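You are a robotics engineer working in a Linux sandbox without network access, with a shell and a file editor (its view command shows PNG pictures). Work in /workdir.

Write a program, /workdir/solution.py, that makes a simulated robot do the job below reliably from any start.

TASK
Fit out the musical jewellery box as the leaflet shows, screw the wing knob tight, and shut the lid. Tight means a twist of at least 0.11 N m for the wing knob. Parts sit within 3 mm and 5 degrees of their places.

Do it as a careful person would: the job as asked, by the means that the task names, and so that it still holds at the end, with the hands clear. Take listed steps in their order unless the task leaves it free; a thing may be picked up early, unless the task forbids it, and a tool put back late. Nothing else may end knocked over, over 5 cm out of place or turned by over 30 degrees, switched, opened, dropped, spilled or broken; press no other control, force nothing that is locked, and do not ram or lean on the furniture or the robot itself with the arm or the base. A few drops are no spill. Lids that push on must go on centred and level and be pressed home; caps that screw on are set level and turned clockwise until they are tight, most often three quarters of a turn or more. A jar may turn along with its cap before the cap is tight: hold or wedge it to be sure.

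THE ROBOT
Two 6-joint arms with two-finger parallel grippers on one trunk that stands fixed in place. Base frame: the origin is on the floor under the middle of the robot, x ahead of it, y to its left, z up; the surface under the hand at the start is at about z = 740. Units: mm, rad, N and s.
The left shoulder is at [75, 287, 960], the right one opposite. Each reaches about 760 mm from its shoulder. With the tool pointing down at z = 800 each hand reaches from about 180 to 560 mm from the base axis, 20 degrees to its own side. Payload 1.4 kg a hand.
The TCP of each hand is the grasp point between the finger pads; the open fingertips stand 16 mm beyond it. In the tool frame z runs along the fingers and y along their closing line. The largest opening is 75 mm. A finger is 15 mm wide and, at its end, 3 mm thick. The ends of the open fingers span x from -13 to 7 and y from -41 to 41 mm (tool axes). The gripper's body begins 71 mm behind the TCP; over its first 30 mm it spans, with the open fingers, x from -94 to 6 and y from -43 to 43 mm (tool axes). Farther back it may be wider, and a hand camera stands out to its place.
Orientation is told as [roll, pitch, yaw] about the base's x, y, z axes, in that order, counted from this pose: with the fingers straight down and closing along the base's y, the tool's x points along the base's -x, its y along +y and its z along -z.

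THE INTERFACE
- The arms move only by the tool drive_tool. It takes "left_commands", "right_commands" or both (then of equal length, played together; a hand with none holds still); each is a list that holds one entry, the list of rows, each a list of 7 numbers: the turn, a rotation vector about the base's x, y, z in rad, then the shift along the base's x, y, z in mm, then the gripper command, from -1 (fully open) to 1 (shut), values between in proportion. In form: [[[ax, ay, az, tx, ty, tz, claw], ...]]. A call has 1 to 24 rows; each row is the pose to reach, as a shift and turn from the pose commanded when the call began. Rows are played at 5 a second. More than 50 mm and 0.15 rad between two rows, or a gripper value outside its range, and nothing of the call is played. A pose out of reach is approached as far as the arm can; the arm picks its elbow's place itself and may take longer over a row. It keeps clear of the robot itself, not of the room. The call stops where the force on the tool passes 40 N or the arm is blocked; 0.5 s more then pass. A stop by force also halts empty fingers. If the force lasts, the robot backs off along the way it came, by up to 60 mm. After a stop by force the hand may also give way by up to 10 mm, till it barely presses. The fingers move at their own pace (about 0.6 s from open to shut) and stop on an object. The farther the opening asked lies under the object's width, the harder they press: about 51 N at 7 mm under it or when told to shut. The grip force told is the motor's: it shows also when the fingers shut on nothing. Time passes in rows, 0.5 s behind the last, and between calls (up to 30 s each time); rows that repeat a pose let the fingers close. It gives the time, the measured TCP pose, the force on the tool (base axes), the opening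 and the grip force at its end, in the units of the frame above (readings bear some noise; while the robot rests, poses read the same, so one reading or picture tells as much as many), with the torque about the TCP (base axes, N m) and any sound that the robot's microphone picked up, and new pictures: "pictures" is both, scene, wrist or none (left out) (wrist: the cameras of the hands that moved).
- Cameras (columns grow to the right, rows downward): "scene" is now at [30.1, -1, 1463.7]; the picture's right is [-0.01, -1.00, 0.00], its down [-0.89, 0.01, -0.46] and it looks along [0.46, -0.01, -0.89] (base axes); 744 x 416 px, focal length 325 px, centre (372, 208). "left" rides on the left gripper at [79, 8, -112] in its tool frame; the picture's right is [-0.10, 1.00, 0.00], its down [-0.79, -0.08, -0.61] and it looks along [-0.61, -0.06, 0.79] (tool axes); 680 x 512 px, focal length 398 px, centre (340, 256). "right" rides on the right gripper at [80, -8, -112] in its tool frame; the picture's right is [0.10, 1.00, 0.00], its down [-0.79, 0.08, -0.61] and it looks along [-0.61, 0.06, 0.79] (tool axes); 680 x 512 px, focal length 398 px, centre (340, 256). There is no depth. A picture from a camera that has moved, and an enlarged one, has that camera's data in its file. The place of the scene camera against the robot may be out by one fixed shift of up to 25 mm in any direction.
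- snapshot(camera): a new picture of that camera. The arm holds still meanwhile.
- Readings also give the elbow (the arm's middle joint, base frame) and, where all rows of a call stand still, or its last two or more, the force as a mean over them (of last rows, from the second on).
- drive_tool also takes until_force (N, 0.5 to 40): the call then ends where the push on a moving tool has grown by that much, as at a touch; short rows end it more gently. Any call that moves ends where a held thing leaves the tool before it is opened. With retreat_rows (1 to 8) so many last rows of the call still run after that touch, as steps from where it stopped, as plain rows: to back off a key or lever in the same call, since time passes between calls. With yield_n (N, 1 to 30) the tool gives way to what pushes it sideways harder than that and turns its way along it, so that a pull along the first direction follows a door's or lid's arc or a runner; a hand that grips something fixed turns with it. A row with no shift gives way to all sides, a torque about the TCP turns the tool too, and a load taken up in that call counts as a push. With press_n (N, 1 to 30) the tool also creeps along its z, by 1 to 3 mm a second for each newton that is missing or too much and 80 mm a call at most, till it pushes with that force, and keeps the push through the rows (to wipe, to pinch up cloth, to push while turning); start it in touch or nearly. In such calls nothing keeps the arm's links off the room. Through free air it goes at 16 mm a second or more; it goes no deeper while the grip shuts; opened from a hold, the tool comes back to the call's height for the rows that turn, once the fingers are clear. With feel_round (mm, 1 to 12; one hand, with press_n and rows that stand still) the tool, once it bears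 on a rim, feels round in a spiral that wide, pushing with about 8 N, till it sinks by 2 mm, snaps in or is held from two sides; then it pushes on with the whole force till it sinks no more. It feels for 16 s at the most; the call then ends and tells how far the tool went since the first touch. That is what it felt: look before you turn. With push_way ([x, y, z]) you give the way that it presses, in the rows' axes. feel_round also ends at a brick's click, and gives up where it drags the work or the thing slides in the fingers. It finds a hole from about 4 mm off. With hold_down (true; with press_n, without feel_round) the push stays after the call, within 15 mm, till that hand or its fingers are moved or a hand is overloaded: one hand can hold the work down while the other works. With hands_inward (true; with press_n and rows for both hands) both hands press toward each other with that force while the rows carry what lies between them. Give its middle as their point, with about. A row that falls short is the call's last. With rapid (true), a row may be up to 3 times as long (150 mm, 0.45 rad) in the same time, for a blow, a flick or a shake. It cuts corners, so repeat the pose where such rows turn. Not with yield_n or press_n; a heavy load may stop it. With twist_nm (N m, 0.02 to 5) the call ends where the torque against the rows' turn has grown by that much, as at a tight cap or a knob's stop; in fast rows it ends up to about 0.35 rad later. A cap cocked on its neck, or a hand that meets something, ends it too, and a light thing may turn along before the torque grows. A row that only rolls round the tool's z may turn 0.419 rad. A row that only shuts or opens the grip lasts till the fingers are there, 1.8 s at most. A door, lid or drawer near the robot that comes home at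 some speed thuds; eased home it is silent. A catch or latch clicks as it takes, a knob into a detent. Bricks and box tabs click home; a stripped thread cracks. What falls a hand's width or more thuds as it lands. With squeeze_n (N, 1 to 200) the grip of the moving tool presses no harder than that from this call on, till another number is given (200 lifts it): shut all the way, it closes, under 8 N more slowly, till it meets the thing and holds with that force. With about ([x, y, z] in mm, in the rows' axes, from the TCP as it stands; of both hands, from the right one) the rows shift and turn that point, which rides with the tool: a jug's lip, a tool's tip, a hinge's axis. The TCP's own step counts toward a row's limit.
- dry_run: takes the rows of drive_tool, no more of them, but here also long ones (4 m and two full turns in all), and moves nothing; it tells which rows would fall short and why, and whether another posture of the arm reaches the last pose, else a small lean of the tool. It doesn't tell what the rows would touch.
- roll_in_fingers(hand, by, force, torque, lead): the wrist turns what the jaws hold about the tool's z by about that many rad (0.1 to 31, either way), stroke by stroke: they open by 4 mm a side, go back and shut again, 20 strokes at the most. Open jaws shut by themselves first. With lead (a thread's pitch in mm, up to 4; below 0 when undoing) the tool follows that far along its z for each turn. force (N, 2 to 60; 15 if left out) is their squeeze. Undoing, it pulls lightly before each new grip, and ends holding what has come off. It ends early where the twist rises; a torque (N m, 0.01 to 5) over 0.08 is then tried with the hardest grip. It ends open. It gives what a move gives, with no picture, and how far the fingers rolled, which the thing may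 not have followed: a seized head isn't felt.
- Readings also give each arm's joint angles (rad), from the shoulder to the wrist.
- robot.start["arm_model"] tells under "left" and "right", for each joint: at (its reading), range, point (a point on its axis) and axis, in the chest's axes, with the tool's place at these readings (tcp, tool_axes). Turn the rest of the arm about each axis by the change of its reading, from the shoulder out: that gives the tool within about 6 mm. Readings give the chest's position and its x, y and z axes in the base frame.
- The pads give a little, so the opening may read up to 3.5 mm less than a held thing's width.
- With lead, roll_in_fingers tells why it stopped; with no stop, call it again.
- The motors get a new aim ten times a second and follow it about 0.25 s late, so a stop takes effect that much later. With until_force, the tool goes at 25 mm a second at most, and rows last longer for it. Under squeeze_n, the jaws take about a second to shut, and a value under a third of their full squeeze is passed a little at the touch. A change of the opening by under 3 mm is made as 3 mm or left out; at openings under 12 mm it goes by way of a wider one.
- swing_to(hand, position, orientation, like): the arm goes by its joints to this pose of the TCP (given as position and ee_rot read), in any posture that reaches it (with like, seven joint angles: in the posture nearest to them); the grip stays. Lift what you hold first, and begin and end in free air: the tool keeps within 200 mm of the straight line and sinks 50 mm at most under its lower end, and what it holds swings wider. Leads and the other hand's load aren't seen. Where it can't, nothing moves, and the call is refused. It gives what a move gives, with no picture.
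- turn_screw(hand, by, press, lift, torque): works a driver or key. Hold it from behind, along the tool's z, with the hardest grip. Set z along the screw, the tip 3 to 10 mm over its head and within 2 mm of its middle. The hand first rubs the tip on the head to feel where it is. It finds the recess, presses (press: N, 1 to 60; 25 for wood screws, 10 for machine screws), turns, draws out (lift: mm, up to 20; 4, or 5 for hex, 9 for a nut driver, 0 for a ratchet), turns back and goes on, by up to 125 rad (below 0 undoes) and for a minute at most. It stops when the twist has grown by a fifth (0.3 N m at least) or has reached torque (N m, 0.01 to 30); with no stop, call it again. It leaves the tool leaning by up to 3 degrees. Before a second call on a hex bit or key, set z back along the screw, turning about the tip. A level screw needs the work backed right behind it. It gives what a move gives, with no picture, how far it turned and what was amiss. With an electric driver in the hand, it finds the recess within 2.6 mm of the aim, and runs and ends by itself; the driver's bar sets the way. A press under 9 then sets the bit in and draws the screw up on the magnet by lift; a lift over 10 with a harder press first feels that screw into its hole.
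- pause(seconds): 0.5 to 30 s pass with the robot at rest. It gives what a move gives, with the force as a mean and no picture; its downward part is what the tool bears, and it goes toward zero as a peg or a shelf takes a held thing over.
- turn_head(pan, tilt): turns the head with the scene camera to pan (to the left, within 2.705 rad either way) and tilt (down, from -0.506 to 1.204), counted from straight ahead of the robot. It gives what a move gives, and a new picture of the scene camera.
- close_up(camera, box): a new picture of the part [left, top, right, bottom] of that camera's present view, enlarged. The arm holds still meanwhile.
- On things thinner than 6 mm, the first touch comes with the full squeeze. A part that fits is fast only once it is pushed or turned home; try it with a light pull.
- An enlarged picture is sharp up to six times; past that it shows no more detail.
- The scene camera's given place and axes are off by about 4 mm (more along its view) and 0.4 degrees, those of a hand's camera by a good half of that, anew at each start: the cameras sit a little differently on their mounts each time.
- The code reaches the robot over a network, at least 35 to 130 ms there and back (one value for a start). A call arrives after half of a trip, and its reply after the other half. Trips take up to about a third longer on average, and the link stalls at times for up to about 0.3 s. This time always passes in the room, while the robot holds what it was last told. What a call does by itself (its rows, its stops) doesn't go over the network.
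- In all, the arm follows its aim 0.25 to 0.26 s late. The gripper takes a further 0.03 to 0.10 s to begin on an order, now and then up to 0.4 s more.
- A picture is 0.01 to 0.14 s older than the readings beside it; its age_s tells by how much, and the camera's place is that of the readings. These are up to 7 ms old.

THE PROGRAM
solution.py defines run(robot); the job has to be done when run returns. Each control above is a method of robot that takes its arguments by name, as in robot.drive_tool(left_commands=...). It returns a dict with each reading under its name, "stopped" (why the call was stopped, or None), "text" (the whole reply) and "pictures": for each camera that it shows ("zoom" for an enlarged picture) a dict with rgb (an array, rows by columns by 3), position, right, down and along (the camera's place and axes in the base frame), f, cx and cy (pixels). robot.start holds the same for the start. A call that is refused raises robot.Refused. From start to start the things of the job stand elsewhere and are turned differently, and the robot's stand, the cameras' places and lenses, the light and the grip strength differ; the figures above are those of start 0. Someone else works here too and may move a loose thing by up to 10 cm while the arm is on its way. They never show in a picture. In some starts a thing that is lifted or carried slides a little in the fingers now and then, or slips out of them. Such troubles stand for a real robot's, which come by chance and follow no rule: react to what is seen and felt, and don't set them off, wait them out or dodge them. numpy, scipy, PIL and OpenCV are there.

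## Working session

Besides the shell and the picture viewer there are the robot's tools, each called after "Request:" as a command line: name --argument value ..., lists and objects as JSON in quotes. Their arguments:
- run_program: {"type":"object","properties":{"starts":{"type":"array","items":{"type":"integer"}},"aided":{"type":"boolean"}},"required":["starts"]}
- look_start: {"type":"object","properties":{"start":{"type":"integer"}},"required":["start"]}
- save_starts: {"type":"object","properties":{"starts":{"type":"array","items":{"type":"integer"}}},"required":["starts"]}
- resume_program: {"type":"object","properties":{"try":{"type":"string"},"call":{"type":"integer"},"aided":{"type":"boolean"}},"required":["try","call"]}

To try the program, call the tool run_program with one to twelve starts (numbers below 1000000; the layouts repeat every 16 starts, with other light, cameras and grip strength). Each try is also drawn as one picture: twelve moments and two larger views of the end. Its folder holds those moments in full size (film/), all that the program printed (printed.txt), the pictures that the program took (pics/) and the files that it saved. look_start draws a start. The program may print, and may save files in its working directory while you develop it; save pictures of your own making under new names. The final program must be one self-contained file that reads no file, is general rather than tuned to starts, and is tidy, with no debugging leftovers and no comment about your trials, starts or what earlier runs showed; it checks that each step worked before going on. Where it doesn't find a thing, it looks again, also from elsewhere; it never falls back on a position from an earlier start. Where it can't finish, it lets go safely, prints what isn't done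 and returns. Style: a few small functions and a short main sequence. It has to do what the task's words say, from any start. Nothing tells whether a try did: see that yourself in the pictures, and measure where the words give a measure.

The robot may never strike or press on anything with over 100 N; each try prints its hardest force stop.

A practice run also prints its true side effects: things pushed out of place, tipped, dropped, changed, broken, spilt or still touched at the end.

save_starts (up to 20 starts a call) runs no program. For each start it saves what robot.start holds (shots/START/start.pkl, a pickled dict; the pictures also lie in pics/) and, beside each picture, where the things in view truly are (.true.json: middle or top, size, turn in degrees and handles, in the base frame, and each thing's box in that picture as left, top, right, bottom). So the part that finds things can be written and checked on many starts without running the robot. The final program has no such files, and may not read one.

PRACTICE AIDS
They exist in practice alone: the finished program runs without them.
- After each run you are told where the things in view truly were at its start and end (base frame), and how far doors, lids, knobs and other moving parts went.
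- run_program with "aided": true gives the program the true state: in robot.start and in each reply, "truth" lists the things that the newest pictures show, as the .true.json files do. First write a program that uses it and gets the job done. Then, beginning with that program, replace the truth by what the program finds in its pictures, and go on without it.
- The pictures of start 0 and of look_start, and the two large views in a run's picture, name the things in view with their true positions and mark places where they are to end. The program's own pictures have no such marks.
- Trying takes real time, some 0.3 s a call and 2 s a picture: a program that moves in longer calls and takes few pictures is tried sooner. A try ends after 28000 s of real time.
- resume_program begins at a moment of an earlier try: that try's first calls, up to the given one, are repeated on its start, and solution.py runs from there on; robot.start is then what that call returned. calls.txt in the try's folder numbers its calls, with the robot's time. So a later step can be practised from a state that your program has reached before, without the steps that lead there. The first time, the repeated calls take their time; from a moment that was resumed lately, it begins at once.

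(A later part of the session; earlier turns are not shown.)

```bash
cd /workdir && cat src/i_bench.py src/e_kit.py
```

```text
class Bench:
    """The robot at the table, with what it knows of the things there."""

    def __init__(self, robot):
        self.link, self.things = Link(robot), kit()
        self.hands, self.box, self.ground = self.link.hands, self.things[0], np.zeros((0, 2))
        self.rise = None  # how much higher the head is than it is told to be
        self.home = None  # where the box stood, once it has been drawn away from there

    def other(self, hand):
        return self.hands[hand is self.hands[0]]

    def holding(self, thing):
        return next((hand for hand in self.hands if hand.load is thing), None)

    def contents(self):
        """The things that have been fitted into the box."""
        return [thing for thing in self.things if thing.holder is self.box and not thing.fallen]

    def seated(self, kind, seat):
        return next((t for t in self.contents() if t.kind is kind and norm((t.slot - seat)[:2, 3]) < 5), None)

    def standing(self, *without):
        """The things that stand somewhere known, but for these."""
        return [thing for thing in self.things if thing.pose is not None and thing not in without and not self.holding(thing)]

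    def missing(self):
        return [thing for thing in self.things if thing.pose is None and not self.holding(thing)]

    def obstacles(self, hand, *without):
        return [(STAND, move(*hand.shift))] + [(thing.kind.shape, thing.pose) for thing in self.standing(*without)]

    def spots(self, thing, count):
        """The poses, at some points of the table well apart, in which there is room for the thing, or else most room."""
        radius, chosen = thing.kind.shape.radius, []
        width = 12 if thing.kind.plank else radius
        inside = apply(self.box.pose @ HINGE, [*product(range(-100, 101, 20), range(-120, 121, 20), [0])])
        taken = np.vstack([inside, *(apply(t.pose, t.kind.shape.points[::3]) for t in self.standing(thing))])[:, :2]
        points = sorted(self.ground, key=lambda p: norm((p[0] - 340, (abs(p[1]) - 170) / 2)))
        poses = np.array([[flat(*p, yaw) for yaw in np.radians(range(0, 360, 30))] for p in points])
        spines = poses[..., :2, 3] + np.multiply.outer(np.linspace(width - radius, radius - width, 7), poses[..., :2, 0])
        room = np.minimum(KDTree(taken).query(spines)[0] - width, 48 - KDTree(points).query(spines)[0]).min(0)
        good = room > min(14, room.max() - 6)
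        for k in np.flatnonzero(good.any(1)):
            if len(chosen) < count and all(norm(points[k] - points[other]) > 90 for other in chosen):
                chosen.append(k)
        return poses[chosen][good[chosen]]

    def place(self, thing, pose):
        """Takes note of where a thing is, and with it what is in it."""
        thing.pose = pose
        for part in self.things:
            if part.holder is thing:
                part.pose = None if pose is None else pose @ part.slot

    def go(self, hand, T):
        other = self.other(hand)
        hand.resync()
        hand.follow(route(hand, T, self.obstacles(hand) + [(gripper(round(other.gap)), other.pose), (LENS, other.pose)]))

    def park(self, *hands):
        for hand in hands:
            s = SIDE[hand.side]
            T = flat(180, -520 * s, -0.9 * s, 980) @ turn('y', -0.45) @ DOWN
            if norm(between(hand.pose, T)[:3]) > 50:
                self.go(hand, T)

    def reach(self, hand, T):
        """Brings the hand over T, with the other one out of its way."""
        self.park(self.other(hand))
        self.go(hand, raised(T, LIFT))
        hand.jolt = (hand.jolt + JOLT) / 2

    def survey(self):
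        """Finds the things anew from the head, and then the hands' errors."""
        self.park(*self.hands)
        views = scene_views(self.link)
        if self.rise is None:
            plan = scene_plan(views, 0)
            boxes = sightings(plan, hues(plan)['walnut'], JEWEL_BOX, OPEN_BOX, JEWEL_BOX.rests, 20)
            if not boxes:
                raise Trouble('the box is not to be seen')
            self.rise = TABLE - boxes[0][1][2, 3]
        for thing in self.standing():
            if thing.kind is not LEAFLET_KIND:
                thing.pose, thing.glimpses = None, (*thing.glimpses[:thing.fallen], thing.pose)
        plan = scene_plan(views, self.rise)
        known = find(plan, [thing for thing in self.things if not self.holding(thing)])
        note('survey', [t.kind.name for t in self.things if t.pose is None])
        if self.box.pose is None:
            raise Trouble('the box is not to be seen')
        self.ground = known_ground(plan, known, self.standing())
        for hand in self.hands:
            if not hand.load:
                self.learn(hand)

    def learn(self, hand):
        """Finds, over the box, how the camera sits and how far the hand lies off its readings."""
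        box = self.box.pose
        poses = (flat(*box[:2, 3], bearing(hand, box), 900) @ move(-back) @ turn('y', -lean) @ DOWN
                 for back, lean in ((70, 0.2), (130, 0.5), (190, 0.8)))
        T = next((T for T in poses if leeway(hand.solve(T)) > 0), None)
        if T is None:
            return
        self.park(self.other(hand))
        hand.grip(75)
        self.go(hand, T)
        if not hand.learnt:
            hand.calibrate([View(self.link.robot.start['pictures'][hand.side]), hand.look()])
        T, support = locate(hand.anchored(hand.look()), laden(self.box, self.things), box, (20, 20, 20, 0.06, 0.06, 0.06), 40,
                            [(0, 0, z, 0, 0, yaw) for z in (-12, 12) for yaw in (-0.07, 0, 0.07)])
        note('learn', hand.side, support, between(box, T))
        if support > 0.45:
            hand.correct(box @ inv(T) @ hand.pose)
            hand.learnt = True
        elif not hand.learnt:
            self.place(self.box, None)
            raise Trouble('the box is not where it was')

    def peer(self, spot):
        """Looks for the missing things round a spot of the table, if a free hand gets there."""
        ways, (x, y) = [], spot[:2, 3]
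        for hand in (hand for hand in self.hands if not hand.load):
            poses = [flat(x, y, bearing(hand, spot)) @ move(-75 * lean) @ turn('y', -lean) for lean in (0, 0.4, 0.8)]
            poses += [flat(x + 60, y, yaw) for yaw in (-1.5, 1.5)]
            ways += [(effort(hand, T, [LIFT]) + 0.3 * (k > 2), hand, T) for k, M in enumerate(poses) for T in [raised(M, 20) @ DOWN]
                     if clearance(raised(T, LIFT), 75, self.obstacles(hand)) > 5]
        cost, hand, T = min(ways, key=lambda way: way[0], default=[np.inf] * 3)
        if cost < np.inf:
            self.reach(hand, T)
            plan = plan_of([hand.anchored(hand.look())])
            rows, columns = np.indices(plan.mask.shape)
            plan.mask &= np.hypot(columns - plan.centre[0], rows - plan.centre[1]) < 1.9 * plan.f
            find(plan, [thing for thing in self.things if not self.holding(thing)])
            note('scan', hand.side, T[:2, 3].round(), [t.kind.name for t in self.things if t.pose is None])

    def views_round(self, points, anchor):
        """Views of these points from two sides and from the head, each posed by what it shows of the anchor."""
        spot, views = move(*points.mean(0)), []
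        ways = [(hand, flat(*spot[:2, 3], bearing(hand, spot), TABLE + 45) @ move(-75 * lean) @ turn('y', -lean) @ turn('z', roll) @ DOWN)
                for hand in self.hands if not hand.load for lean in (0, 0.35, 0.7) for roll in (0, -0.7, 0.7, -1.4, 1.4)]
        for hand, T in sorted((way for way in ways if effort(*way, [LIFT]) < 6), key=lambda way: effort(*way, [LIFT]) - abs(way[1][1, 0])):
            if len(views) < 2 and all(norm((raised(T, LIFT) @ hand.mount)[:3, 3] - view.eye) > 75 for view in views):
                hand.grip(75)
                self.reach(hand, T)
                views.append(hand.anchored(self.sight(hand, anchor, 20)))
        self.park(*self.hands)
        view = head_view(self.link, np.vstack([points, apply(anchor.pose, anchor.kind.shape.corners)]))
        view.pose = raised(view.pose, self.rise)
        T, support = locate(view, laden(anchor, self.things), anchor.pose, (20, 20, 1, 0.003, 0.003, 0.03), 30)
        view.pose = anchor.pose @ inv(T) @ view.pose
        note('head anchor', support, between(anchor.pose, T))
        return views + [view] * (support > 0.35)

    def rummage(self, thing):
        """Looks for a thing that has fallen on or beside others."""
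        def distance(other):
            return np.linalg.norm((apply(other.pose, other.kind.shape.points) - middle)[:, :2], axis=1).min()

        spot, reach = thing.glimpses[0], thing.kind.shape.radius + ROLL_AWAY
        middle = apply(spot, thing.kind.shape.middle)
        near = [other for other in self.standing() if other.kind.colour and distance(other) < reach + 30]
        anchors = [other for other in near if other.kind in (JEWEL_BOX, DIVIDER_RACK, PARTS_REST) and distance(other) < reach]
        if anchors:
            anchor = min(anchors, key=lambda other: distance(other) - other.kind.shape.radius / 3)
            views = self.views_round(block(-reach, reach, -reach, reach, TABLE, TABLE + 30) + (*middle[:2], 0), anchor)
            merit, T = stray(views, [(other.kind.shape, other.pose) for other in near], thing.kind, spot)
            note('rummage', thing.kind.name, anchor.kind.name, merit, between(anchor.pose, T))
            if merit > 0.3:
                thing.holder, thing.slot, thing.pose = anchor, inv(anchor.pose) @ T, T

    def look_round(self):
        """Looks for whatever is missing: where it fell, then from the head."""
        for thing in self.missing():
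            if thing.fallen and thing.glimpses and self.box.pose is not None:
                self.rummage(thing)
        if self.missing():
            self.survey()

    def search(self, sought):
        """Looks closely where anything is glimpsed, then under the robot's stand and elsewhere, till one of these things is found."""
        raster = [move(x, y) for x, step in ((200, 100), (380, 150), (520, 150)) for y in range(450, -451, -step)]
        seen = []
        while all(thing.pose is None for thing in sought) and len(seen) < 40:
            spots = [T for T in sum(((thing.holder or thing).glimpses for thing in sought), ()) + tuple(raster)
                     if all(norm((T - M)[:2, 3]) > 40 for M in seen)]
            if not spots:
                break
            seen.append(spots[0])
            self.peer(spots[0])
        for thing in sought:
            thing.glimpses = thing.glimpses[:thing.fallen]

    def fetchable(self, kind):
        """The handiest loose thing of this kind, but first one that is held or has fallen; looks for it if need be."""
        loose = [thing for thing in self.things if thing.kind is kind and thing not in self.contents()]
        for thing in filter(self.holding, loose):
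            return thing
        sought = [thing for thing in loose if thing.fallen] or loose
        if all(thing.pose is None for thing in sought):
            self.look_round()
            self.search(sought)
        found = [thing for thing in sought if thing.pose is not None]
        if not found:
            sought[0].fallen = not kind.plank or sought[0].fallen
            raise Trouble(f'no {kind.name} is to be seen')
        return min(found, key=lambda thing: norm((thing.pose - self.box.pose)[:2, 3]))

    def sight(self, hand, thing, reach):
        """Looks at a thing that stands level; mends its place, the hand's height and tilt, and the pose of the load."""
        view = hand.look()
        near = [t for t in self.standing() if t.kind.colour and norm((t.pose - thing.pose)[:2, 3]) < 130]
        if hand.load:
            view.blockers = [(t.kind.shape, inv(hand.pose) @ t.pose, -1) for t in near]
            hand.check_load(view)
        hand.anchored(view).blockers += [(hand.form, hand.pose @ hand.held, 2)] if hand.load else []
        view.blockers += [(t.kind.shape, t.pose, 1.5) for t in near if t is not thing and not (t.holder is thing and t.kind.plank)]
        T, support = thing.pose, 0
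        for doubt, yaws in ((reach, [0]), (reach + 15, (0, -0.13, 0.13, -0.26) if thing is self.box else [0])):
            if support < 0.55:
                spread = np.array([0, 0, 0.5, 0.003, 0.003, 0]) + doubt * np.array([1, 1, 0.15, 0.0005, 0.0005, 0.005])
                M, merit = locate(view, laden(thing, self.things), thing.pose, spread, doubt, [(0, 0, 0, 0, 0, yaw) for yaw in yaws])
                if merit > support + 0.1 * (support > 0.35):
                    T, support = M, merit
        note('sight', thing.kind.name, support, between(thing.pose, T))
        if support < (0.4 if thing is self.box else 0.35):
            thing.mislay()
            self.place(thing, None)
            raise Trouble(f'the {thing.kind.name} is not where it was')
        self.place(thing, nudge(thing.pose, between(thing.pose, T) * (1, 1, 0, 0, 0, 1)))
        hand.correct(thing.pose @ inv(T) @ hand.pose)
        return view

    def inspect(self, hand, part, reach=4):
        """The pose in which the hand's camera sees a part in the box, and how well that is borne out."""
        view = hand.anchored(self.sight(hand, self.box, 6))
        view.blockers += [(BOX, self.box.pose, -1)] + [(t.kind.shape, t.pose, 0.5) for t in self.contents() if t is not part]
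        if part.kind.twist:
            variants = [(0, 0, 0, 0, 0, yaw) for yaw in np.radians(range(-90, 90, 18))]
        else:
            tipping = part.pose[:3, 1] / part.kind.shape.radius
            variants = [(0, 0, z, *way * z * tipping) for z in (0, 6, 13) for way in (BOTH if part.kind.plank and z else [0])]
        T, support = locate(view, part.kind.shape, part.pose, (1.5, 1.5, 3, 0.03, 0.03, 0.05 + part.kind.twist, 0.6), reach, variants)
        note('inspect', part.kind.name, support, between(part.pose, T))
        return T, support


# ---------------------------------------------------------------- the job

def pinch(x, y, z, across, width, approach=move()):
    """Fingertips that come down to a point of a thing and close across its x or y on that width."""
    return move(x, y, z) @ approach @ turn('z', np.pi / 2 * (across == 'x')) @ DOWN, width


def by_edges(x):
    """The pinches, that far from its middle, for a divider that lies flat."""
    return tuple(pinch(x * end, 1.3 * face, 13, 'y', 26, turn('x', face * np.pi / 2)) for end in BOTH for face in BOTH)


def by_faces(height):
    """The pinch for a block that lies on a side."""
    return (pinch(0, 0, height / 2, 'y', height, turn('x', np.pi / 2)),)


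@dataclass(frozen=True, eq=False)
class Kind:
    """How a sort of thing looks and how it is handled."""
    name: str
    shape: Shape
    colour: str = ''
    patch: float = 0  # the width of its patch of that colour
    share: float = 0  # of its silhouette that has the colour, at least
    merit: float = 0.47  # of a fit that is believed, at least
    pinches: tuple = ()
    squeeze: float = 50
    play: float = 0  # how far a pinch may be shifted along the pads
    odd_pinches: tuple = ()  # for where the plain ones can't be had
    stray_pinches: tuple = ()  # for when it has fallen
    entry: float = 25.5  # the height over its seat at which it has to be in line
    drop: float = 0  # the greatest height over its seat at which it may be let go
    proud: float = 4.5  # how far a corner may seem to stand up when it sits well
    twist: float = 0  # the turn that makes it fast on its seat
    tolls: tuple = (8, 8)  # the cost of a change of hands on the way to the table, and to its seat
    twofold: bool = False  # whether it looks the same after half a turn
    rests: tuple = (move(),)  # the ways in which it lies at the start
    plank: bool = False  # whether it is long and thin, and stands badly by itself


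@dataclass(eq=False)
class Thing:
    kind: Kind
    pose: np.ndarray = None  # None while it isn't known
    holder: 'Thing' = None  # the rack or the box that it is in
    slot: np.ndarray = None  # its pose on the holder
    lookout: tuple = None  # a hand, and its pose on the box, for a look at the thing in there, till it is seen to sit well
    fallen: bool = False  # whether it may lie in any way
    glimpses: tuple = ()  # places where it may be, while it isn't known
    failures: tuple = ()  # hands, each with a pose at which its work on the thing went wrong
    presses: int = 0  # how often it has been pressed home since it was let go
    refusals: tuple = ()  # for each of the last strokes at which it would not turn, the pose of the box before it

    def lose(self, spot):
        """Takes note that the thing lies in some way near that spot."""
        self.pose, self.holder, self.fallen, self.glimpses = None, None, True, (spot,)

    def mislay(self):
        """Takes note that the thing isn't as it was thought to be."""
        if self.fallen and self.pose is not None:
            self.holder, self.glimpses = None, (*self.glimpses[:1], self.pose)
        self.pose = None


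SOFT = 5  # the squeeze for things that give
JEWEL_BOX = Kind('box', OPEN_BOX, 'walnut', 200, 0.3, 0.42)
LEAFLET_KIND = Kind('leaflet', LEAFLET)
DIVIDER_RACK = Kind('rack', RACK, 'wood', 110, 0.35)
PARTS_REST = Kind('rest', REST, 'wood', 60, 0.2, twofold=True)
LONG = Kind('long divider', LONG_DIVIDER, 'wood', 40, 0.4, 0.55, (pinch(0, 0, 12, 'y', 5.1),), play=14,
            stray_pinches=by_edges(70), twofold=True, plank=True)
SHORT = Kind('short divider', SHORT_DIVIDER, 'wood', 40, 0.4, 0.55, tuple(pinch(27 * s, 0, 12, 'y', 5.1) for s in BOTH),
             play=12, stray_pinches=by_edges(20) + by_edges(42), twofold=True, plank=True)
WORKS = Kind('movement', MOVEMENT, 'brass', 35, 0.12, 0.47, (pinch(0, 9.5, 15, 'x', 26),), entry=11,
             odd_pinches=tuple(pinch(0, 8, 15, 'x', 26, turn('z', yaw)) for yaw in (-0.6, -0.3, 0.3, 0.6)),
             stray_pinches=(pinch(0, 0, 12, 'y', 41),))
PLATE = Kind('cover', COVER, 'brass', 50, 0.4, 0.55, (pinch(0, 0, 1, 'x', 62),), 25, 8, entry=12, drop=6, proud=3.5,
             rests=(move(z=14), move()), stray_pinches=(pinch(0, 0, 2.4, 'x', 62), pinch(0, 0, 2.4, 'y', 52.4),
                                                        *(pinch(22 * s, 0, 2.4, 'y', 4.8, turn('x', np.pi / 2)) for s in BOTH)))
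BY_FOOT = [pinch(0, 0, 3, 'x', 12, turn('z', roll) @ move(y=10 * abs(roll) - 5) @ turn('x', -108 * DEG)) for roll in (0, -0.25, 0.25)]
WING_KNOB = Kind('wing knob', KNOB, 'steel', 25, 0.1, 0.43, (pinch(0, 0, 15.5, 'y', 4), BY_FOOT[0]), 30, odd_pinches=tuple(BY_FOOT[1:]),
                 entry=2.1, twist=80 * DEG, tolls=(14, np.inf), twofold=True, rests=(move(z=9.9) @ turn('x', 108 * DEG), move()))
RING_ROLL = Kind('ring roll', ROLL, 'burgundy', 30, 0.4, 0.56, (pinch(0, 0, 19, 'y', 53), pinch(0, 0, 12, 'x', 20.7)),
                 SOFT, stray_pinches=by_faces(31.5), drop=17, twofold=True)
CUSHION = Kind('pillow', PILLOW, 'cream', 50, 0.25, 0.6, (pinch(0, 0, 19, 'y', 49), pinch(0, 0, 19, 'x', 62)),
               SOFT, 18, stray_pinches=by_faces(34), drop=16, twofold=True)
EARRING_PAD = Kind('earring pad', PAD, 'black', 55, 0.5, 0.5, (pinch(0, 0, 19, 'y', 51.8), pinch(0, 0, 19, 'x', 62)),
                   SOFT, 18, stray_pinches=by_faces(29.2), drop=16, twofold=True)

FLOOR, BAY = 6.2, 69.8  # the height of the box's floor, and how far out the middles of its end bays lie
SEATS = [(LONG, move(z=FLOOR)), *((SHORT, flat(35 * s, 0, np.pi / 2, FLOOR)) for s in BOTH), (WORKS, move(0, 29.5, FLOOR)),
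         (PLATE, move(0, 29.5, 29.2)), (WING_KNOB, move(0, 37.5, 39.1)),
         *((RING_ROLL, move(x - BAY, -29.7, FLOOR)) for x in (-21.3, 21.3, 0)), (EARRING_PAD, move(BAY, -29.7, FLOOR)),
         *((CUSHION, move(BAY * s, 29.7, FLOOR)) for s in (-1, 1))]


def laden(thing, things):
    """The shape of a thing together with the dividers that are in it."""
    riders = [(t.kind.shape, t.slot) for t in things if t.holder is thing and t.kind.plank]
    return joined((thing.kind.shape, move()), *riders) if riders else thing.kind.shape


def kit():
    """The things on the table, the box first."""
    rack = Thing(DIVIDER_RACK)
    return [Thing(JEWEL_BOX), Thing(LEAFLET_KIND), rack,
            *(Thing(kind, holder=rack, slot=move(0, y, 8.05)) for kind, y in ((LONG, 45), (SHORT, 0), (SHORT, -45))),
            *map(Thing, (PARTS_REST, PLATE, WORKS, CUSHION, CUSHION, EARRING_PAD, *[RING_ROLL] * 3, WING_KNOB))]
```

```bash
cd /workdir && cat src/f_hand.py && ls runs/056_start148 | head -30
```

```text
class Trouble(Exception):
    """A step went wrong, and things may no longer be where they were."""


class Link:
    """The robot, with its latest readings and its hands."""

    def __init__(self, robot):
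        self.robot, self.state = robot, robot.start
        self.hands = [Hand(self, side) for side in SIDE]

    def call(self, name, **arguments):
        try:
            reply = getattr(self.robot, name)(**arguments)
        except self.robot.Refused as refusal:
            raise Trouble(f'{name} was refused: {refusal}')
        if 'left_position' in reply:
            self.state = reply
        for hand in self.hands if reply.get('stopped') else ():  # a stop leaves both hands commanded to where they are
            hand.aim = hand.read
        return reply


class Hand:
    """One arm with its camera.

    The joints stick and give, so they are aimed past their goals. The tool lies off its readings; what
    the camera shows of that is kept as an offset of the wrist's joints and a shift."""

    def __init__(self, link, side):
        self.link, self.side = link, side
        self.aim, self.in_step, self.claw, self.learnt = self.read, True, -1.0, False
        self.offset, self.shift, self.jolt = np.zeros(6), np.zeros(3), np.array([JOLT, JOLT])
        self.mount = inv(self.read) @ View(link.state['pictures'][side]).pose
        self.load = self.held = None  # the thing in the fingers and its pose in the tool frame
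        self.grasped, self.width = None, 0.0  # that pose as it was meant, and the width that is pinched

    def reading(self, name):
        return self.link.state[f'{self.side}_{name}']

    @property
    def read(self):
        T = move(*self.reading('position'))
        T[:3, :3] = Rotation.from_euler('xyz', self.reading('ee_rot')).as_matrix()
        return T @ DOWN

    @property
    def q(self):
        return joints(self.side, self.read)

    @property
    def gap(self):
        return self.reading('finger_gap')

    @property
    def pose(self):
        return self.place(self.q)

    @property
    def form(self):
        """The shape of the load, which may be squashed between the fingers."""
        kind = self.load.kind
        return squashed(kind.shape, abs(self.held[1, :3]).argmax(), round(self.gap / self.width, 2) if kind.squeeze == SOFT else 1)

    def place(self, q):
        return move(*self.shift) @ forward(self.side, q + self.offset)

    def solve(self, T):
        return joints(self.side, move(*-self.shift) @ T) - self.offset

    def correct(self, T):
        """Takes note that the tool truly is at T."""
        q = self.q
        self.offset[3:] = np.array(wrist_angles(self.side, SIDE[self.side] * q[0], T)) - q[3:] - (q[1] + q[2], 0, 0)
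        self.shift += T[:3, 3] - self.pose[:3, 3]

    def resync(self):
        """After a move that was cut short, agrees with the robot again on the commanded pose; needs free air."""
        if not self.in_step:
            self.aim = self.read
            self.link.call('swing_to', hand=self.side, position=self.reading('position'), orientation=self.reading('ee_rot'))
            self.in_step = True

    def drive(self, poses, **options):
        """One call that takes the tool through these commanded poses."""
        rows = [[*np.roll(between(self.aim, T), 3).tolist(), self.claw] for T in poses]
        reply = self.link.call('drive_tool', **{f'{self.side}_commands': [rows]}, **options)
        fault = reply['stopped'] or next((reply[key] for key in reply if 'out of reach' in key), None)
        self.aim, self.in_step = (self.read, False) if fault else (poses[-1], self.in_step)
        gone = 'left the tool' in str(fault)
        if self.load and (gone or self.gap < 0.5 * self.width):
            thing, self.load = self.load, None
            thing.lose(self.pose @ self.held)
            raise Trouble(f'the {thing.kind.name} has slipped out')
        if fault and not gone:
            raise Trouble(f'a move was cut short: {fault}')

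    def play(self, aims):
        """Takes the arm through these aims for its joints."""
        poses = [off_stand(forward(self.side, np.clip(q, LOW + 0.005, HIGH - 0.005)), self.gap) for q in aims]
        while poses:
            rows = [self.aim]
            while poses and len(rows) < 25:
                d = between(rows[-1], poses[0])
                n = int(max(norm(d[:3]) / 48, norm(d[3:]) / 0.145)) + 1
                rows.append(nudge(rows[-1], d / n) if n > 1 else poses.pop(0))
            self.drive(rows[1:])

    def follow(self, path, press=0.0):
        """Follows a path of joint angles, aiming ahead by what friction holds back, and to press down with so many N."""
        path = np.array(path)
        if (path < LOW - 0.04).any() or (path > HIGH + 0.04).any():
            raise Trouble(f'the {self.side} hand does not reach there')
        ahead = path[np.minimum(np.arange(len(path)) + 2, len(path) - 1)] - np.vstack([self.q, path[:-1]])
        aims = path + 0.85 * SLACK * np.clip(ahead / 0.002, -1, 1) + [strain(self.side, q, (0, 0, -press)) for q in path]
        self.play([*aims, aims[-1]])

    def glide(self, T, step=10.0, press=0.0):
        """Goes to T along a straight line, at most step mm a row."""
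        start = self.pose
        d = between(start, T)
        n = int(max(norm(d[:3]) / step, norm(d[3:]) / (0.005 * step))) + 1
        self.follow([self.solve(nudge(start, d * (k + 1) / n)) for k in range(n)], press)

    def tap(self, error, point):
        """Moves a point of the tool by a few mm with one jerk, too short for a sticking joint to slip far."""
        q, weights = self.q, np.array([1, 1, 0.7, 45, 45, 80])
        effects = levers(self.side, q, point) * weights
        wanted = np.linalg.solve(effects @ effects.T + np.diag([10, 10, 90, 10, 10, 10]) ** 2, effects @ (error * weights))
        wanted *= min(1, 0.014 / (abs(wanted).max() + 1e-9))
        way = np.sign(wanted) * (abs(wanted) * np.linalg.norm(effects, axis=1) > 0.25)
        side = (way < 0).astype(int), np.arange(6)
        jerk = way * (self.jolt[side] + abs(wanted) / YIELD)
        while norm(between(self.aim, forward(self.side, q + jerk))[:3]) > 47.5 and jerk[1:3].any():
            jerk[1 + (abs(jerk[2]) > 0)] = 0
        self.play([q + jerk, q])
        self.jolt[side] += 0.55 * abs(np.sign(jerk)) * way * (q + wanted - self.q) / np.maximum(YIELD, 0.3)
        self.jolt = np.clip(self.jolt, JOLT - 0.016, JOLT + 0.014)

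    def settle(self, T, within, point=move(z=TIP), over=(0, 0)):
        """Taps a point of the tool to within so many mm of its place at T, or of the shoulder's arc at these heights over it.

        Gives the distance that is left."""
        for count in range(12):
            error, arc = between(self.pose @ point, T @ point), levers(self.side, self.q, point)[1]
            error += arc / arc[2] * np.clip(-error[2], *over)
            if norm(error * (1, 1, 0.4, 15, 15, 60)) < within * (1 + 0.04 * count):
                break
            self.tap(error, point)
        return norm(error[:3])

    def dip(self, depth, point):
        """Lowers the tool by the shoulder alone; the other joints stick, so that it keeps to a known arc."""
        q = self.q
        swing = np.eye(6)[1] * (np.sign(depth) * SLACK[1] - depth / levers(self.side, q, point)[1, 2])
        self.play([q + share * swing for share in (0.4, 0.55, 0.7, 0.85, 1, 1)])

    def peck(self, place, point, over=5):
        """Lowers a point of the tool lightly through a place from over it; gives the height over there at which it comes to rest."""
        def height():
            return (self.pose @ point - place)[2, 3]

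        if height() < over - 1:
            self.dip(height() - over - 3, point)
        self.settle(place @ inv(point), 0.45, point, (over - 1, over + 6))
        before = between(place, self.pose @ point)  # dev
        self.dip(height() + np.clip(-levers(self.side, self.q, point)[1, 2] / 36, 8, 14), point)
        note('peck', before, between(place, self.pose @ point), self.reading('contact_force')[2], self.reading('torque'))
        return height()

    def rise(self, height, back=0):
        """Draws the tool back and up, and in or out as far as the arm needs for that."""
        ways = [move(*apply(turn('z', SIDE[self.side] * self.q[0]), (-inward, 0, share * height))) @ self.pose @ move(z=-share * back)
                for share in (1, 0.6, 0.3, 0) for inward in (0, 15, -15, 35, -35, 70)]
        self.glide(max(ways, key=lambda M: min(leeway(self.solve(M)), 0)), 8)

    def grip(self, gap, squeeze=200):
        """Sets the fingers and waits till they have come to rest."""
        self.claw = float(np.clip(1 - gap / 37.5, -1, 1))
        for _ in range(7):
            before = self.gap
            self.drive([self.aim], squeeze_n=squeeze)
            if abs(self.gap - gap) < 1.5 or abs(self.gap - before) < 0.4 and self.reading('finger_force') > 0.3 * min(squeeze, 20):
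                break

    def slacken(self):
        """Takes the strain off the joints."""
        self.play([self.q])

    def look(self):
        """A view from the camera, posed in the tool frame, with the fingers masked."""
        view = View(self.link.call('snapshot', camera=self.side)['pictures'][self.side])
        view.pose = self.mount
        view.mask = ~ndimage.maximum_filter(view.silhouette(Shape(fingers(self.gap + 3.5) + [RAIL], 50), np.eye(4)), 9)
        return view

    def anchored(self, view):
        """That view posed in the base frame, where the robot's stand may hide things."""
        view.pose, view.blockers = self.pose @ self.mount, [(STAND, move(*self.shift), 3)]
        return view

    def seize(self, thing, hold):
        self.slacken()
        self.grip(0, thing.kind.squeeze)
        note('seize', self.gap, hold.width)
        if not hold.width * (0.6 if thing.kind.squeeze == SOFT else 0.92) - 2.5 < self.gap < hold.width + 4:
            thing.mislay()
            raise Trouble(f'the fingers missed the {thing.kind.name}')
        self.load, self.held, self.grasped, self.width = thing, inv(hold.askew), inv(hold.grasp), hold.width

    def check_load(self, view):
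        """Sees how the load sits in the fingers; bare steel may not show against the table."""
        T, support = locate(view, self.form, self.grasped, (2, 0.5, 1.5, 0.012, 0.012 if self.load.kind.plank else 0.04, 0.02, 0.6), 6,
                            [np.zeros(6), between(self.grasped, self.held)])
        if support < 0.5:
            slid, better = locate(view, self.form, self.held, (6, 0.5, 5, 0.02, 0.15, 0.03, 0.6), 12,
                                  [(0, 0, 0, 0, angle, 0) for angle in (0, -0.2, 0.2)])
            note('slid', support, better, between(self.grasped, slid))
            if better > max(support + 0.12, 0.35):
                self.grasped, T, support = slid, slid, better
        note('held', support, between(self.grasped, T))
        if support > (0.42 if self.load.kind.plank else 0.25):
            self.held = T
        elif self.load.kind.colour != 'steel':
            raise Trouble(f'the {self.load.kind.name} has slipped')

    def pivot(self, x, z):
        """Takes note that the load has turned between the pads as the point x of its foot stopped at the height z.

        Gives how far that point has risen."""
        point = self.held @ move(x)
        lever = self.pose[2, :3] @ np.cross((0, 1, 0), point[:3, 3] - (0, 0, 8))
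        angle = (z - (self.pose @ point)[2, 3]) * lever / (lever ** 2 + 45 ** 2)
        self.held, self.grasped = (move(z=8) @ turn('y', angle) @ move(z=-8) @ T for T in (self.held, self.grasped))
        return angle * lever

    def calibrate(self, views):
        """Finds how the camera sits on its mount from views of the open fingers."""
        shape, spread = Shape(fingers(75, FINGER[:3]), 1.5, 170), (3, 3, 3, 0.01, 0.01, 0.01)
        for view in views:
            view.pose, view.mask = self.mount, np.ones_like(view.mask)
            view.blockers = [(Shape([block(-70, 20, -70, 70, -60, -46)], 50), np.eye(4), 0)]
        guesses = [np.eye(4)] + [T for view in views for T in slide_onto(view, shape, np.eye(4), 6, grain=0.6, keep=2)]
        fits = [refine(views, shape, T, spread, (8, 6, 4, 3, 2, 2), np.eye(4)) for T in guesses]
        self.mount = inv(max(fits, key=lambda fit: fit[1])[0]) @ self.mount
calls.txt
ck.pkl
film
film.png
fit012_0.jpg
fit012_1.jpg
fit012_2.jpg
fit012_3.jpg
fit012_4.jpg
fit012_5.jpg
fit012_6.jpg
fit012_7.jpg
fit012_8.jpg
fit012_9.jpg
fit016_10.jpg
fit023_11.jpg
fit029_12.jpg
fit031_13.jpg
fit043_14.jpg
fit046_15.jpg
fit046_16.jpg
fit049_17.jpg
fit049_18.jpg
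fit054_19.jpg
fit054_20.jpg
fit056_21.jpg
fit056_22.jpg
fit071_23.jpg
fit071_24.jpg
fit073_25.jpg
```

```bash
cd /workdir && grep -n "wing knob" runs/056_start148/notes.txt | head -20; echo; awk '$1>=520 && $1<=600' runs/056_start148/notes.txt | cut -c1-220 | head -70; sed -n 545,566p runs/056_start148/calls.txt | cut -c1-260
```

```text
237:435 641s STEP screw on the wing knob
238:435 641s way wing knob 23.73 [('left', 0, 12, 44, 0), ('right', 0, 4, 20, 0)]
239:439 654s sight wing knob 0.60 [-8.4 -0.7 -2.6 0.0 -0.0 -0.0]
240:441 656s sight wing knob 0.61 [-0.5 -2.6 0.0 -0.0 -0.0 -0.4]
242:449 666s sight wing knob 0.63 [1.3 1.0 -0.6 -0.0 -0.0 0.1]
246:457 676s way wing knob 23.57 [('left', False, 12, 0, 0), ('right', 0, 4, 20, 0)]
255:496 746s way wing knob 6.71 [('left', 30, 4, 36, 0), ('left', 30, 4, 20, 0)]
256:503 763s sight wing knob 0.54 [0.6 -6.2 -2.2 -0.2 -0.0 -0.2]
257:505 765s sight wing knob 0.52 [-2.2 -2.4 1.0 0.0 0.0 0.1]
262:524 788s way wing knob 5.76 [('left', False, 4, 0, 0), ('left', 30, 4, 20, 0)]
277:561 846s TROUBLE the wing knob has slipped out
282:574 872s rummage wing knob box 0.21 [42.4 6.0 32.6 -3.1 -2.3 166.5]
283:584 895s survey ['wing knob']
290:607 972s rummage wing knob box 0.16 [44.0 6.2 32.7 1.0 -3.6 157.9]
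291:617 997s survey ['wing knob']
294:631 1054s scan left [530.  99.] ['wing knob']
295:635 1075s scan right [ 277. -183.] ['wing knob']
296:640 1102s scan left [441.  50.] ['wing knob']
297:645 1124s scan right [ 273. -243.] ['wing knob']
298:647 1140s scan right [ 294. -289.] ['wing knob']

521 784s seize 3.20 4
524 788s slid 0.04 0.07 [-5.4 -0.0 -2.9 -0.0 0.2 0.0]
524 788s held 0.04 [0.8 -0.0 0.3 -0.0 -0.6 0.0]
524 788s way wing knob 5.76 [('left', False, 4, 0, 0), ('left', 30, 4, 20, 0)]
527 794s slid 0.10 0.42 [-9.4 0.0 -4.0 -0.0 2.5 0.0]
527 794s held 0.42 [0.0 0.0 0.0 0.0 0.0 0.0]
527 794s sight box 0.71 [-1.2 0.4 0.5 0.5 0.5 -0.0]
530 799s slid 0.41 0.88 [-7.9 -0.1 -4.4 -0.1 -0.6 0.3]
530 799s held 0.88 [0.0 0.0 0.0 0.0 0.0 0.0]
530 799s sight box 0.67 [-0.2 0.4 -0.3 -0.1 -0.0 0.1]
538 810s peck [3.2 -1.6 10.3 -0.1 -0.1 0.0] [0.7 -0.5 0.8 0.5 0.8 0.1] 4.20 [0.0, 0.04, -0.02]
552 827s peck [0.5 1.6 2.4 -0.2 -0.4 0.2] [-0.7 2.3 -0.4 -0.1 -0.1 0.3] 4.50 [0.03, 0.01, -0.03]
558 835s peck [1.0 -0.3 3.4 -0.5 -0.8 0.0] [-1.1 1.0 -1.6 -0.3 -0.4 0.0] 4.10 [0.0, 0.04, -0.04]
560 840s slid 0.00 0.65 [3.8 -0.1 0.7 -0.1 0.6 0.2]
560 840s held 0.65 [0.0 0.0 0.0 0.0 0.0 0.0]
560 840s sight box 0.67 [2.8 0.3 0.4 -0.6 -0.3 0.3]
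560 840s thread 105 [0.4 4.0 -1.5 1.7 0.9 -105.0] [-7.7, 0.9, 1.4]
560 846s STOPPED stopped in row 17 (left hand): the held thing left the tool; the commanded pose is now the measured one
561 846s TROUBLE the wing knob has slipped out
567 856s sight box 0.70 [-5.8 -5.0 0.4 0.3 -0.0 2.7]
571 864s sight box 0.68 [-0.2 2.6 -0.6 0.2 0.3 0.1]
574 872s head anchor 0.73 [6.2 -0.3 -0.0 0.1 -0.1 -0.1]
574 872s stray took 28.11
574 872s rummage wing knob box 0.21 [42.4 6.0 32.6 -3.1 -2.3 166.5]
584 895s survey ['wing knob']
588 924s learn left 0.71 [-6.8 -0.6 -0.4 0.0 0.1 0.2]
594 940s learn right 0.61 [-2.6 1.2 -5.2 -0.1 0.3 0.2]
600 956s sight box 0.71 [-0.6 -0.1 -0.0 0.1 -0.2 -0.1]
545 818.8 s drive_tool
546 819.8 s drive_tool
547 820.9 s drive_tool
548 821.9 s drive_tool
549 823.0 s drive_tool
550 824.1 s drive_tool
551 825.2 s drive_tool
552 827.0 s drive_tool
553 828.9 s drive_tool
554 829.9 s drive_tool
555 831.0 s drive_tool
556 832.2 s drive_tool
557 833.3 s drive_tool
558 835.2 s drive_tool
559 840.5 s drive_tool
560 840.6 s snapshot
561 846.5 s drive_tool
562 847.6 s drive_tool
563 850.0 s drive_tool
564 850.9 s swing_to
565 852.2 s drive_tool
566 855.9 s drive_tool
```

```bash
cd /workdir && cat src/g_stray.py && cat dev/link.py
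```

```text
# ---------------------------------------------------------------- finding things that have fallen among others

ROLL_AWAY = 54  # how far from under the place of its fall a thing is sought
SHIFTS = np.arange(-ROLL_AWAY, ROLL_AWAY + 1, 3)


class Relief:
    """The heights of known shapes, at every mm round a spot."""

    def __init__(self, known, spot, reach):
        self.corner = np.round(spot[:2, 3]) - reach
        grid = self.corner + np.moveaxis(np.indices((2 * reach + 1,) * 2), 0, -1)
        self.heights = np.full(grid.shape[:2], TABLE, np.float32)
        for T, planes in ((T, planes) for shape, T in known for planes in shape.planes):
            normals = planes[:, :3] @ T[:3, :3].T
            under = normals[:, 2] < -1e-3
            z = (normals @ T[:3, 3] - planes[:, 3] - grid @ normals[:, :2].T) / np.where(under, normals[:, 2], normals[:, 2] + 2e-3)
            top = z[..., ~under].min(-1)
            np.maximum(self.heights, top, self.heights, where=top > z[..., under].max(-1), casting='unsafe')

    def cells(self, points):
        return tuple(np.moveaxis(np.clip(np.round(points[..., :2] - self.corner), 0, len(self.heights) - 1).astype(int), -1, 0))

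    def lift(self, points):
        """How far the points have to be raised to rest on the relief."""
        return (self.heights[self.cells(points)] - points[:, 2]).max()

    def lifts(self, points):
        """The same for each of several sets of points, shifted along x and y by each of the SHIFTS."""
        windows = sliding_window_view(self.heights, (2 * ROLL_AWAY + 1,) * 2)[..., ::3, ::3]
        return (windows[self.cells(points - ROLL_AWAY)] - points[..., 2, None, None].astype(np.float32)).max(-3)


def discount(view, known, width):
    """Lets the known shapes hide things in the view, and masks their own edges by so many pixels."""
    view.blockers = view.blockers + [(shape, T, -1) for shape, T in known]
    drawn = np.zeros(view.mask.shape, bool)
    for shape, T in known:
        _, _, uv, normal = outline(view, shape, T)
        for along in range(-3, 4):
            drawn[tuple((uv + along * normal[:, ::-1] * (1, -1)).round().astype(int).T[::-1])] = True
    view.mask = view.mask & ~ndimage.binary_dilation(drawn, iterations=width)


class Clues:
    """What a view shows, besides the known shapes, of a thing of some kind that lies on their relief."""

    def __init__(self, view, known, relief, kind):
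        x, y = relief.corner + len(relief.heights) // 2
        self.plan, self.share = plan_of([view], area=(x - 240, x + 240, y - 240, y + 240)), kind.share
        self.colour = hues(self.plan)[kind.colour]
        self.plan.mask = ndimage.minimum_filter(self.plan.mask, 5)
        discount(self.plan, known, 2)
        mask, self.plan.mask, self.plan.blockers = self.plan.mask, np.ones_like(self.plan.mask), []
        edges = ndimage.maximum_filter(np.where(mask, edge_maps(self.plan.tone), UNSEEN), (1, 3, 3))
        self.edges = ndimage.gaussian_filter(edges, (0, 1, 1))
        self.cover = np.zeros(mask.shape)  # the height at which each ray meets the relief
        pixels = np.moveaxis(np.indices(mask.shape)[::-1], 0, -1)
        for z in np.arange(TABLE + 4, relief.heights.max(), 3):
            self.cover[relief.heights[relief.cells(self.plan.on_level(pixels, z))].reshape(mask.shape) > z] = z

    def at(self, points):
        """The rows and columns of the points in the plan, and which of the points show."""
        col, row = np.moveaxis(np.clip(self.plan.project(points).round().astype(int), 0, self.plan.size - 1), -1, 0)
        return row, col, self.cover[row, col] < points[..., 2] + 2

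    def rate(self, shape, T, shifts):
        """How well the edges, and how well the colour, bear out the shape at T under each of these shifts."""
        _, points, _, normal = outline(self.plan, shape, T)
        if len(points) < 10:
            return np.full(len(shifts), UNSEEN), np.ones(len(shifts))
        points, (sector, weight) = points[::1 + len(points) // 60], rarity(normal[::1 + len(points) // 60])
        row, col, shown = self.at(points + shifts[:, None])
        edges = np.average(np.where(shown, self.edges[sector, row, col], UNSEEN), 1, weight)
        row, col, shown = self.at(0.6 * points + 0.4 * apply(T, shape.middle) + shifts[:, None])
        return edges, 0.5 + 0.5 * np.minimum(1, ((self.colour[row, col] & shown).sum(1) + 1) / (self.share * shown.sum(1) + 1))


def core(shape, rest):
    """Points of a shape, drawn in from its sides as it lies in that way, so that it slips into tight openings."""
    points = shape.points[np.unique(np.round(shape.points / 4), axis=0, return_index=True)[1]]
    return points - (points - shape.middle) * np.minimum(2.5 * (1 - abs(rest[2, :3])) / (shape.high - shape.middle), 1)


def landings(kind, relief, spot):
    """The poses in which a thing may come to rest near a spot, as pairs of one pose and the shifts of that."""
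    shape = kind.shape
    for rest in (move(), *(rest for rest in ways_to_lie(shape) if rest[2, 2] < 0.9)):
        centred, points = move(*-apply(rest, shape.middle)) @ rest, core(shape, rest)
        half = np.ptp(apply(rest, shape.corners), axis=0) / 2
        pitches, rolls = (np.clip(np.array([-17, -10, -4, 0, 4, 10, 17]) / max(size, 20), -0.75, 0.75) for size in half[:2])
        for yaw in np.arange(0, np.pi * (2 - kind.twofold), min(0.3, 4.5 / norm(half[:2]))):
            poses = np.array([[flat(*spot[:2, 3], yaw, TABLE + 20) @ turn('y', pitch) @ turn('x', roll) @ centred for roll in rolls] for pitch in pitches])
            lifts = relief.lifts(points @ poses[..., :3, :3].swapaxes(2, 3) + poses[..., None, :3, 3])
            steady = lifts < ndimage.minimum_filter(lifts, (3, 3, 1, 1)) + 0.3
            for i, j in np.argwhere(steady.any((2, 3))):
                yield poses[i, j], np.c_[SHIFTS[np.argwhere(steady[i, j])], lifts[i, j][steady[i, j]]]


def stray(views, known, kind, spot):
    """The merit and the pose of the best fit of a thing that lies anyhow among known shapes, near the pose that it fell from."""
    def rated(T, support):
        shown = np.mean([visible(view, shape, T) for view in views])
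        colour = np.mean([clue.rate(coarse, T, np.zeros((1, 3)))[1] for clue in clues])
        lift = relief.lift(apply(T, core(shape, T)))
        return support * shown ** 0.3 * colour * np.exp(-(lift / 7) ** 2), raised(T, np.clip(lift, -4, 2))

    def best_near(point):
        guesses = []
        for T, shifts in landings(kind, relief, move(*point)):
            edges, colour = np.mean([clue.rate(coarse, T, shifts) for clue in clues], axis=0)
            guesses.append(((edges * colour).max(), move(*shifts[(edges * colour).argmax()]) @ T))
        return max((rated(*refine(views, shape, T, (3, 3, 2, 0.12, 0.12, 0.1), (8, 6, 4, 3, 2))[:2])
                    for _, T in sorted(guesses, key=lambda guess: -guess[0])[:40]), key=lambda fit: fit[0])

    shape, middle = kind.shape, apply(spot, kind.shape.middle)
    relief = Relief(known, move(*middle), int(shape.radius + 2 * ROLL_AWAY + 40))
    clues = [Clues(view, known, relief, kind) for view in views]
    coarse = Shape(shape.solids, max(1.5, shape.radius / 20), shape.crease)
    for view in views:
        discount(view, known, 3)
    fit = best_near(middle)
    found = apply(fit[1], shape.middle)
    return max(fit, best_near(found), key=lambda fit: fit[0]) if abs(found - middle)[:2].max() > 0.7 * ROLL_AWAY else fit


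import pickle, time, sys
np.set_printoptions(suppress=True,linewidth=200,precision=2)
LOG=[]; TAG=[None]; NOTES=open('notes.txt','w'); STATE=[None]; TRUTH={}
def dd(d): return np.r_[d[:3],d[3:]/DEG].round(1)
def note(*a):
    f=lambda x: ' '.join('%.1f'%v for v in dd(x)).join('[]') if isinstance(x,np.ndarray) and x.shape==(6,) else '%.2f'%x if isinstance(x,float) else str(x)
    print('%d %.0fs'%(len(LOG),STATE[0]['time'] if STATE[0] else 0),*map(f,a),file=NOTES,flush=True)
_call=Link.call
def _logged(s,name,**kw):
    try: r=_call(s,name,**kw)
    except Trouble as t: note('REFUSED',t); raise
    STATE[0]=s.state
    if r.get('sound'): note('SOUND',r['sound'])
    if r.get('stopped'): note('STOPPED',r['stopped'])
    LOG.append(dict(name=name,kw=kw,r={k:v for k,v in r.items() if k!='pictures'})); return r
Link.call=_logged
FITS=[]
_locate=locate
def locate(view,shape,T,spread,reach,*a,**k):
    out=_locate(view,shape,T,spread,reach,*a,**k)
    img=view.rgb.copy(); img[~view.mask]=img[~view.mask]//2+60
    _,_,uv,nm=outline(view,shape,out[0])
    if len(uv):
        off,w=match_edges(view,uv,nm,2)
        for p,o,ww in zip(uv,off,w): cv2.circle(img,tuple(np.round(p*16).astype(int).tolist()),14,(0,255,0) if ww>0.2 and abs(o)<1 else (255,0,255),-1,cv2.LINE_AA,4)
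    cv2.imwrite('fit%03d_%d.jpg'%(len(LOG),len(FITS)),img[...,::-1])
    FITS.append(dict(n=len(LOG),rgb=cv2.imencode('.png',view.rgb)[1],f=view.f,centre=view.centre,pose=view.pose,mask=np.packbits(view.mask),solids=shape.solids,T=T,spread=spread,reach=reach,out=out,blockers=[(b.solids,M,m) for b,M,m in view.blockers]))
    return out
def save(): pickle.dump(LOG,open('log.pkl','wb')); pickle.dump(FITS,open('fits.pkl','wb'))
def truth(r,name):
    t=r.get('truth',[]); t=t['things'] if isinstance(t,dict) else t
    return [x for x in t if x['name']==name]

SKIP=(); CK={}; BASE=[0]
def checkpoint(b,tag):
    CK[tag]=dict(n=len(LOG)+BASE[0],rise=b.rise,ground=b.ground,things=[dict(pose=t.pose,slot=t.slot,fallen=t.fallen,lookout=t.lookout and (t.lookout[0].side,t.lookout[1]),holder=t.holder and b.things.index(t.holder)) for t in b.things],
        hands=[{**{k:v for k,v in vars(h).items() if k not in('link','load','form')},'load':h.load and b.things.index(h.load)} for h in b.hands])
    note('CHECKPOINT',tag,CK[tag]['n']); pickle.dump(CK,open('ck.pkl','wb'))
def restore(robot,blob):
    import base64,zlib
    cks=pickle.loads(zlib.decompress(base64.b64decode(blob))); b=Bench.__new__(Bench); b.link=Link(robot); b.things=kit(); b.box=b.things[0]; c=cks
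    b.rise,b.ground,BASE[0]=c['rise'],c['ground'],c['n']; b.hands=[]; b.home=None
    for t,d in zip(b.things,c['things']): vars(t).update(d); t.holder=None if d['holder'] is None else b.things[d['holder']]
    for d in c['hands']:
        h=Hand.__new__(Hand); h.jolt=np.array([JOLT,JOLT]); d.pop('form',0); vars(h).update(d); h.link=b.link; h.load=None if d['load'] is None else b.things[d['load']]; b.hands.append(h)
    for t in b.things: t.lookout=t.lookout and (b.hands[t.lookout[0]=='right'],t.lookout[1])
    return b
NM={'box':'jewellery box','rack':'divider rack','rest':'parts rest','movement':'music movement','cover':'movement cover','pillow':'watch pillow'}
def tell(b,thing):
    if 'truth' not in b.link.robot.start: return
    hand=min(b.hands,key=lambda h:abs(h.pose[1,3]))
    r=b.link.call('snapshot',camera=hand.side); bx=truth(r,'jewellery box')
    if thing is None:
        note('TRUTH lid',[t.get('now') for t in truth(r,'jewellery box glass lid')],[(t['centre'],t['yaw']) for t in bx]); return
    for t in truth(r,NM.get(thing.kind.name,thing.kind.name)):
        if bx:
            B=flat(*bx[0]['centre'][:2],bx[0]['yaw']*DEG); p=apply(inv(B),t['centre'])
            if norm(p[:2]-thing.slot[:2,3])<15: note('TRUTH',t['name'],p.round(1),round((t['yaw']-bx[0]['yaw']+45)%90-45),{k:v for k,v in t.items() if k not in('name','size','box','centre','yaw')})
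def run(robot,first=0,last=99):
    b=restore(robot,BLOB) if 'BLOB' in globals() else Bench(robot); todo=list(enumerate(steps()))[FIRST if 'BLOB' in globals() else first:last]; todo=[t for t in todo if t[0] not in SKIP]
    try:
        while todo:
            checkpoint(b,str(todo[0][0])); note('STEP',todo[0][1][0])
            if not attempt(b,todo[0][1][1]): break
            todo.pop(0); save()
        attempt(b,stand_clear); print('left:',[t[1][0] for t in todo])
    finally: save()
def spy(b,hand,tag):
    if 'truth' not in b.link.robot.start: return
    r=b.link.call('snapshot',camera=hand.side); bx=truth(r,'jewellery box')
    if bx:
        B=inv(flat(*bx[0]['centre'][:2],bx[0]['yaw']*DEG))
        note('SPY',tag,[(n[-5:],apply(B,t['centre']).round(1)[:2].tolist(),t['yaw'],t.get('foot_top_z')) for n in('wing knob',) for t in truth(r,n)])
_stray=stray
def stray(views,known,kind,spot):
    pk=lambda v: dict(rgb=cv2.imencode('.png',v.rgb)[1],f=v.f,centre=v.centre,pose=v.pose,mask=np.packbits(v.mask),blockers=[(b.solids,M,m) for b,M,m in v.blockers])
    d=dict(views=[pk(v) for v in views],known=[(sh.solids,T) for sh,T in known],kind=kind.name,spot=spot,truth=[l['r'].get('truth') for l in LOG[-12:]])
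    t0=time.time(); out=_stray(views,known,kind,spot); note('stray took',time.time()-t0)
    pickle.dump(dict(d,out=out),open('stray%03d.pkl'%len(LOG),'wb'))
    ims=[]
    for v in views:
        img=v.rgb.copy(); v.mask=np.ones_like(v.mask)
        for p in outline(v,kind.shape,out[1])[2] if out[0] else []: cv2.circle(img,tuple(np.round(p*16).astype(int).tolist()),14,(0,255,0),-1,cv2.LINE_AA,4)
        ims.append(cv2.resize(img,(int(img.shape[1]*512/img.shape[0]),512)))
    if ims: cv2.imwrite('stray%03d.jpg'%len(LOG),np.hstack(ims)[...,::-1])
    return out
```

```bash
cd /workdir && ls runs/056_start148/ | grep -E "fit5(27|30|60|67|71)|stray" ; python3 - <<'E'
import cv2,glob,numpy as np
fs=sorted(glob.glob('runs/056_start148/fit530_*.jpg'))[-2:]+sorted(glob.glob('runs/056_start148/fit560_*.jpg'))[-2:]
ims=[cv2.imread(f) for f in fs]
cv2.imwrite('/tmp/a.png',np.vstack([np.hstack(ims[:2]),np.hstack(ims[2:])]))
E
```

```text
fit527_162.jpg
fit527_163.jpg
fit527_164.jpg
fit530_165.jpg
fit530_166.jpg
fit530_167.jpg
fit560_168.jpg
fit560_169.jpg
fit560_170.jpg
fit567_171.jpg
fit571_172.jpg
stray574.jpg
stray574.pkl
stray607.jpg
stray607.pkl
stray687.jpg
stray687.pkl
stray720.jpg
stray720.pkl
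stray770.jpg
stray770.pkl
stray803.jpg
stray803.pkl
stray853.jpg
stray853.pkl
stray886.jpg
stray886.pkl
stray934.jpg
stray934.pkl
stray967.jpg
stray967.pkl
```

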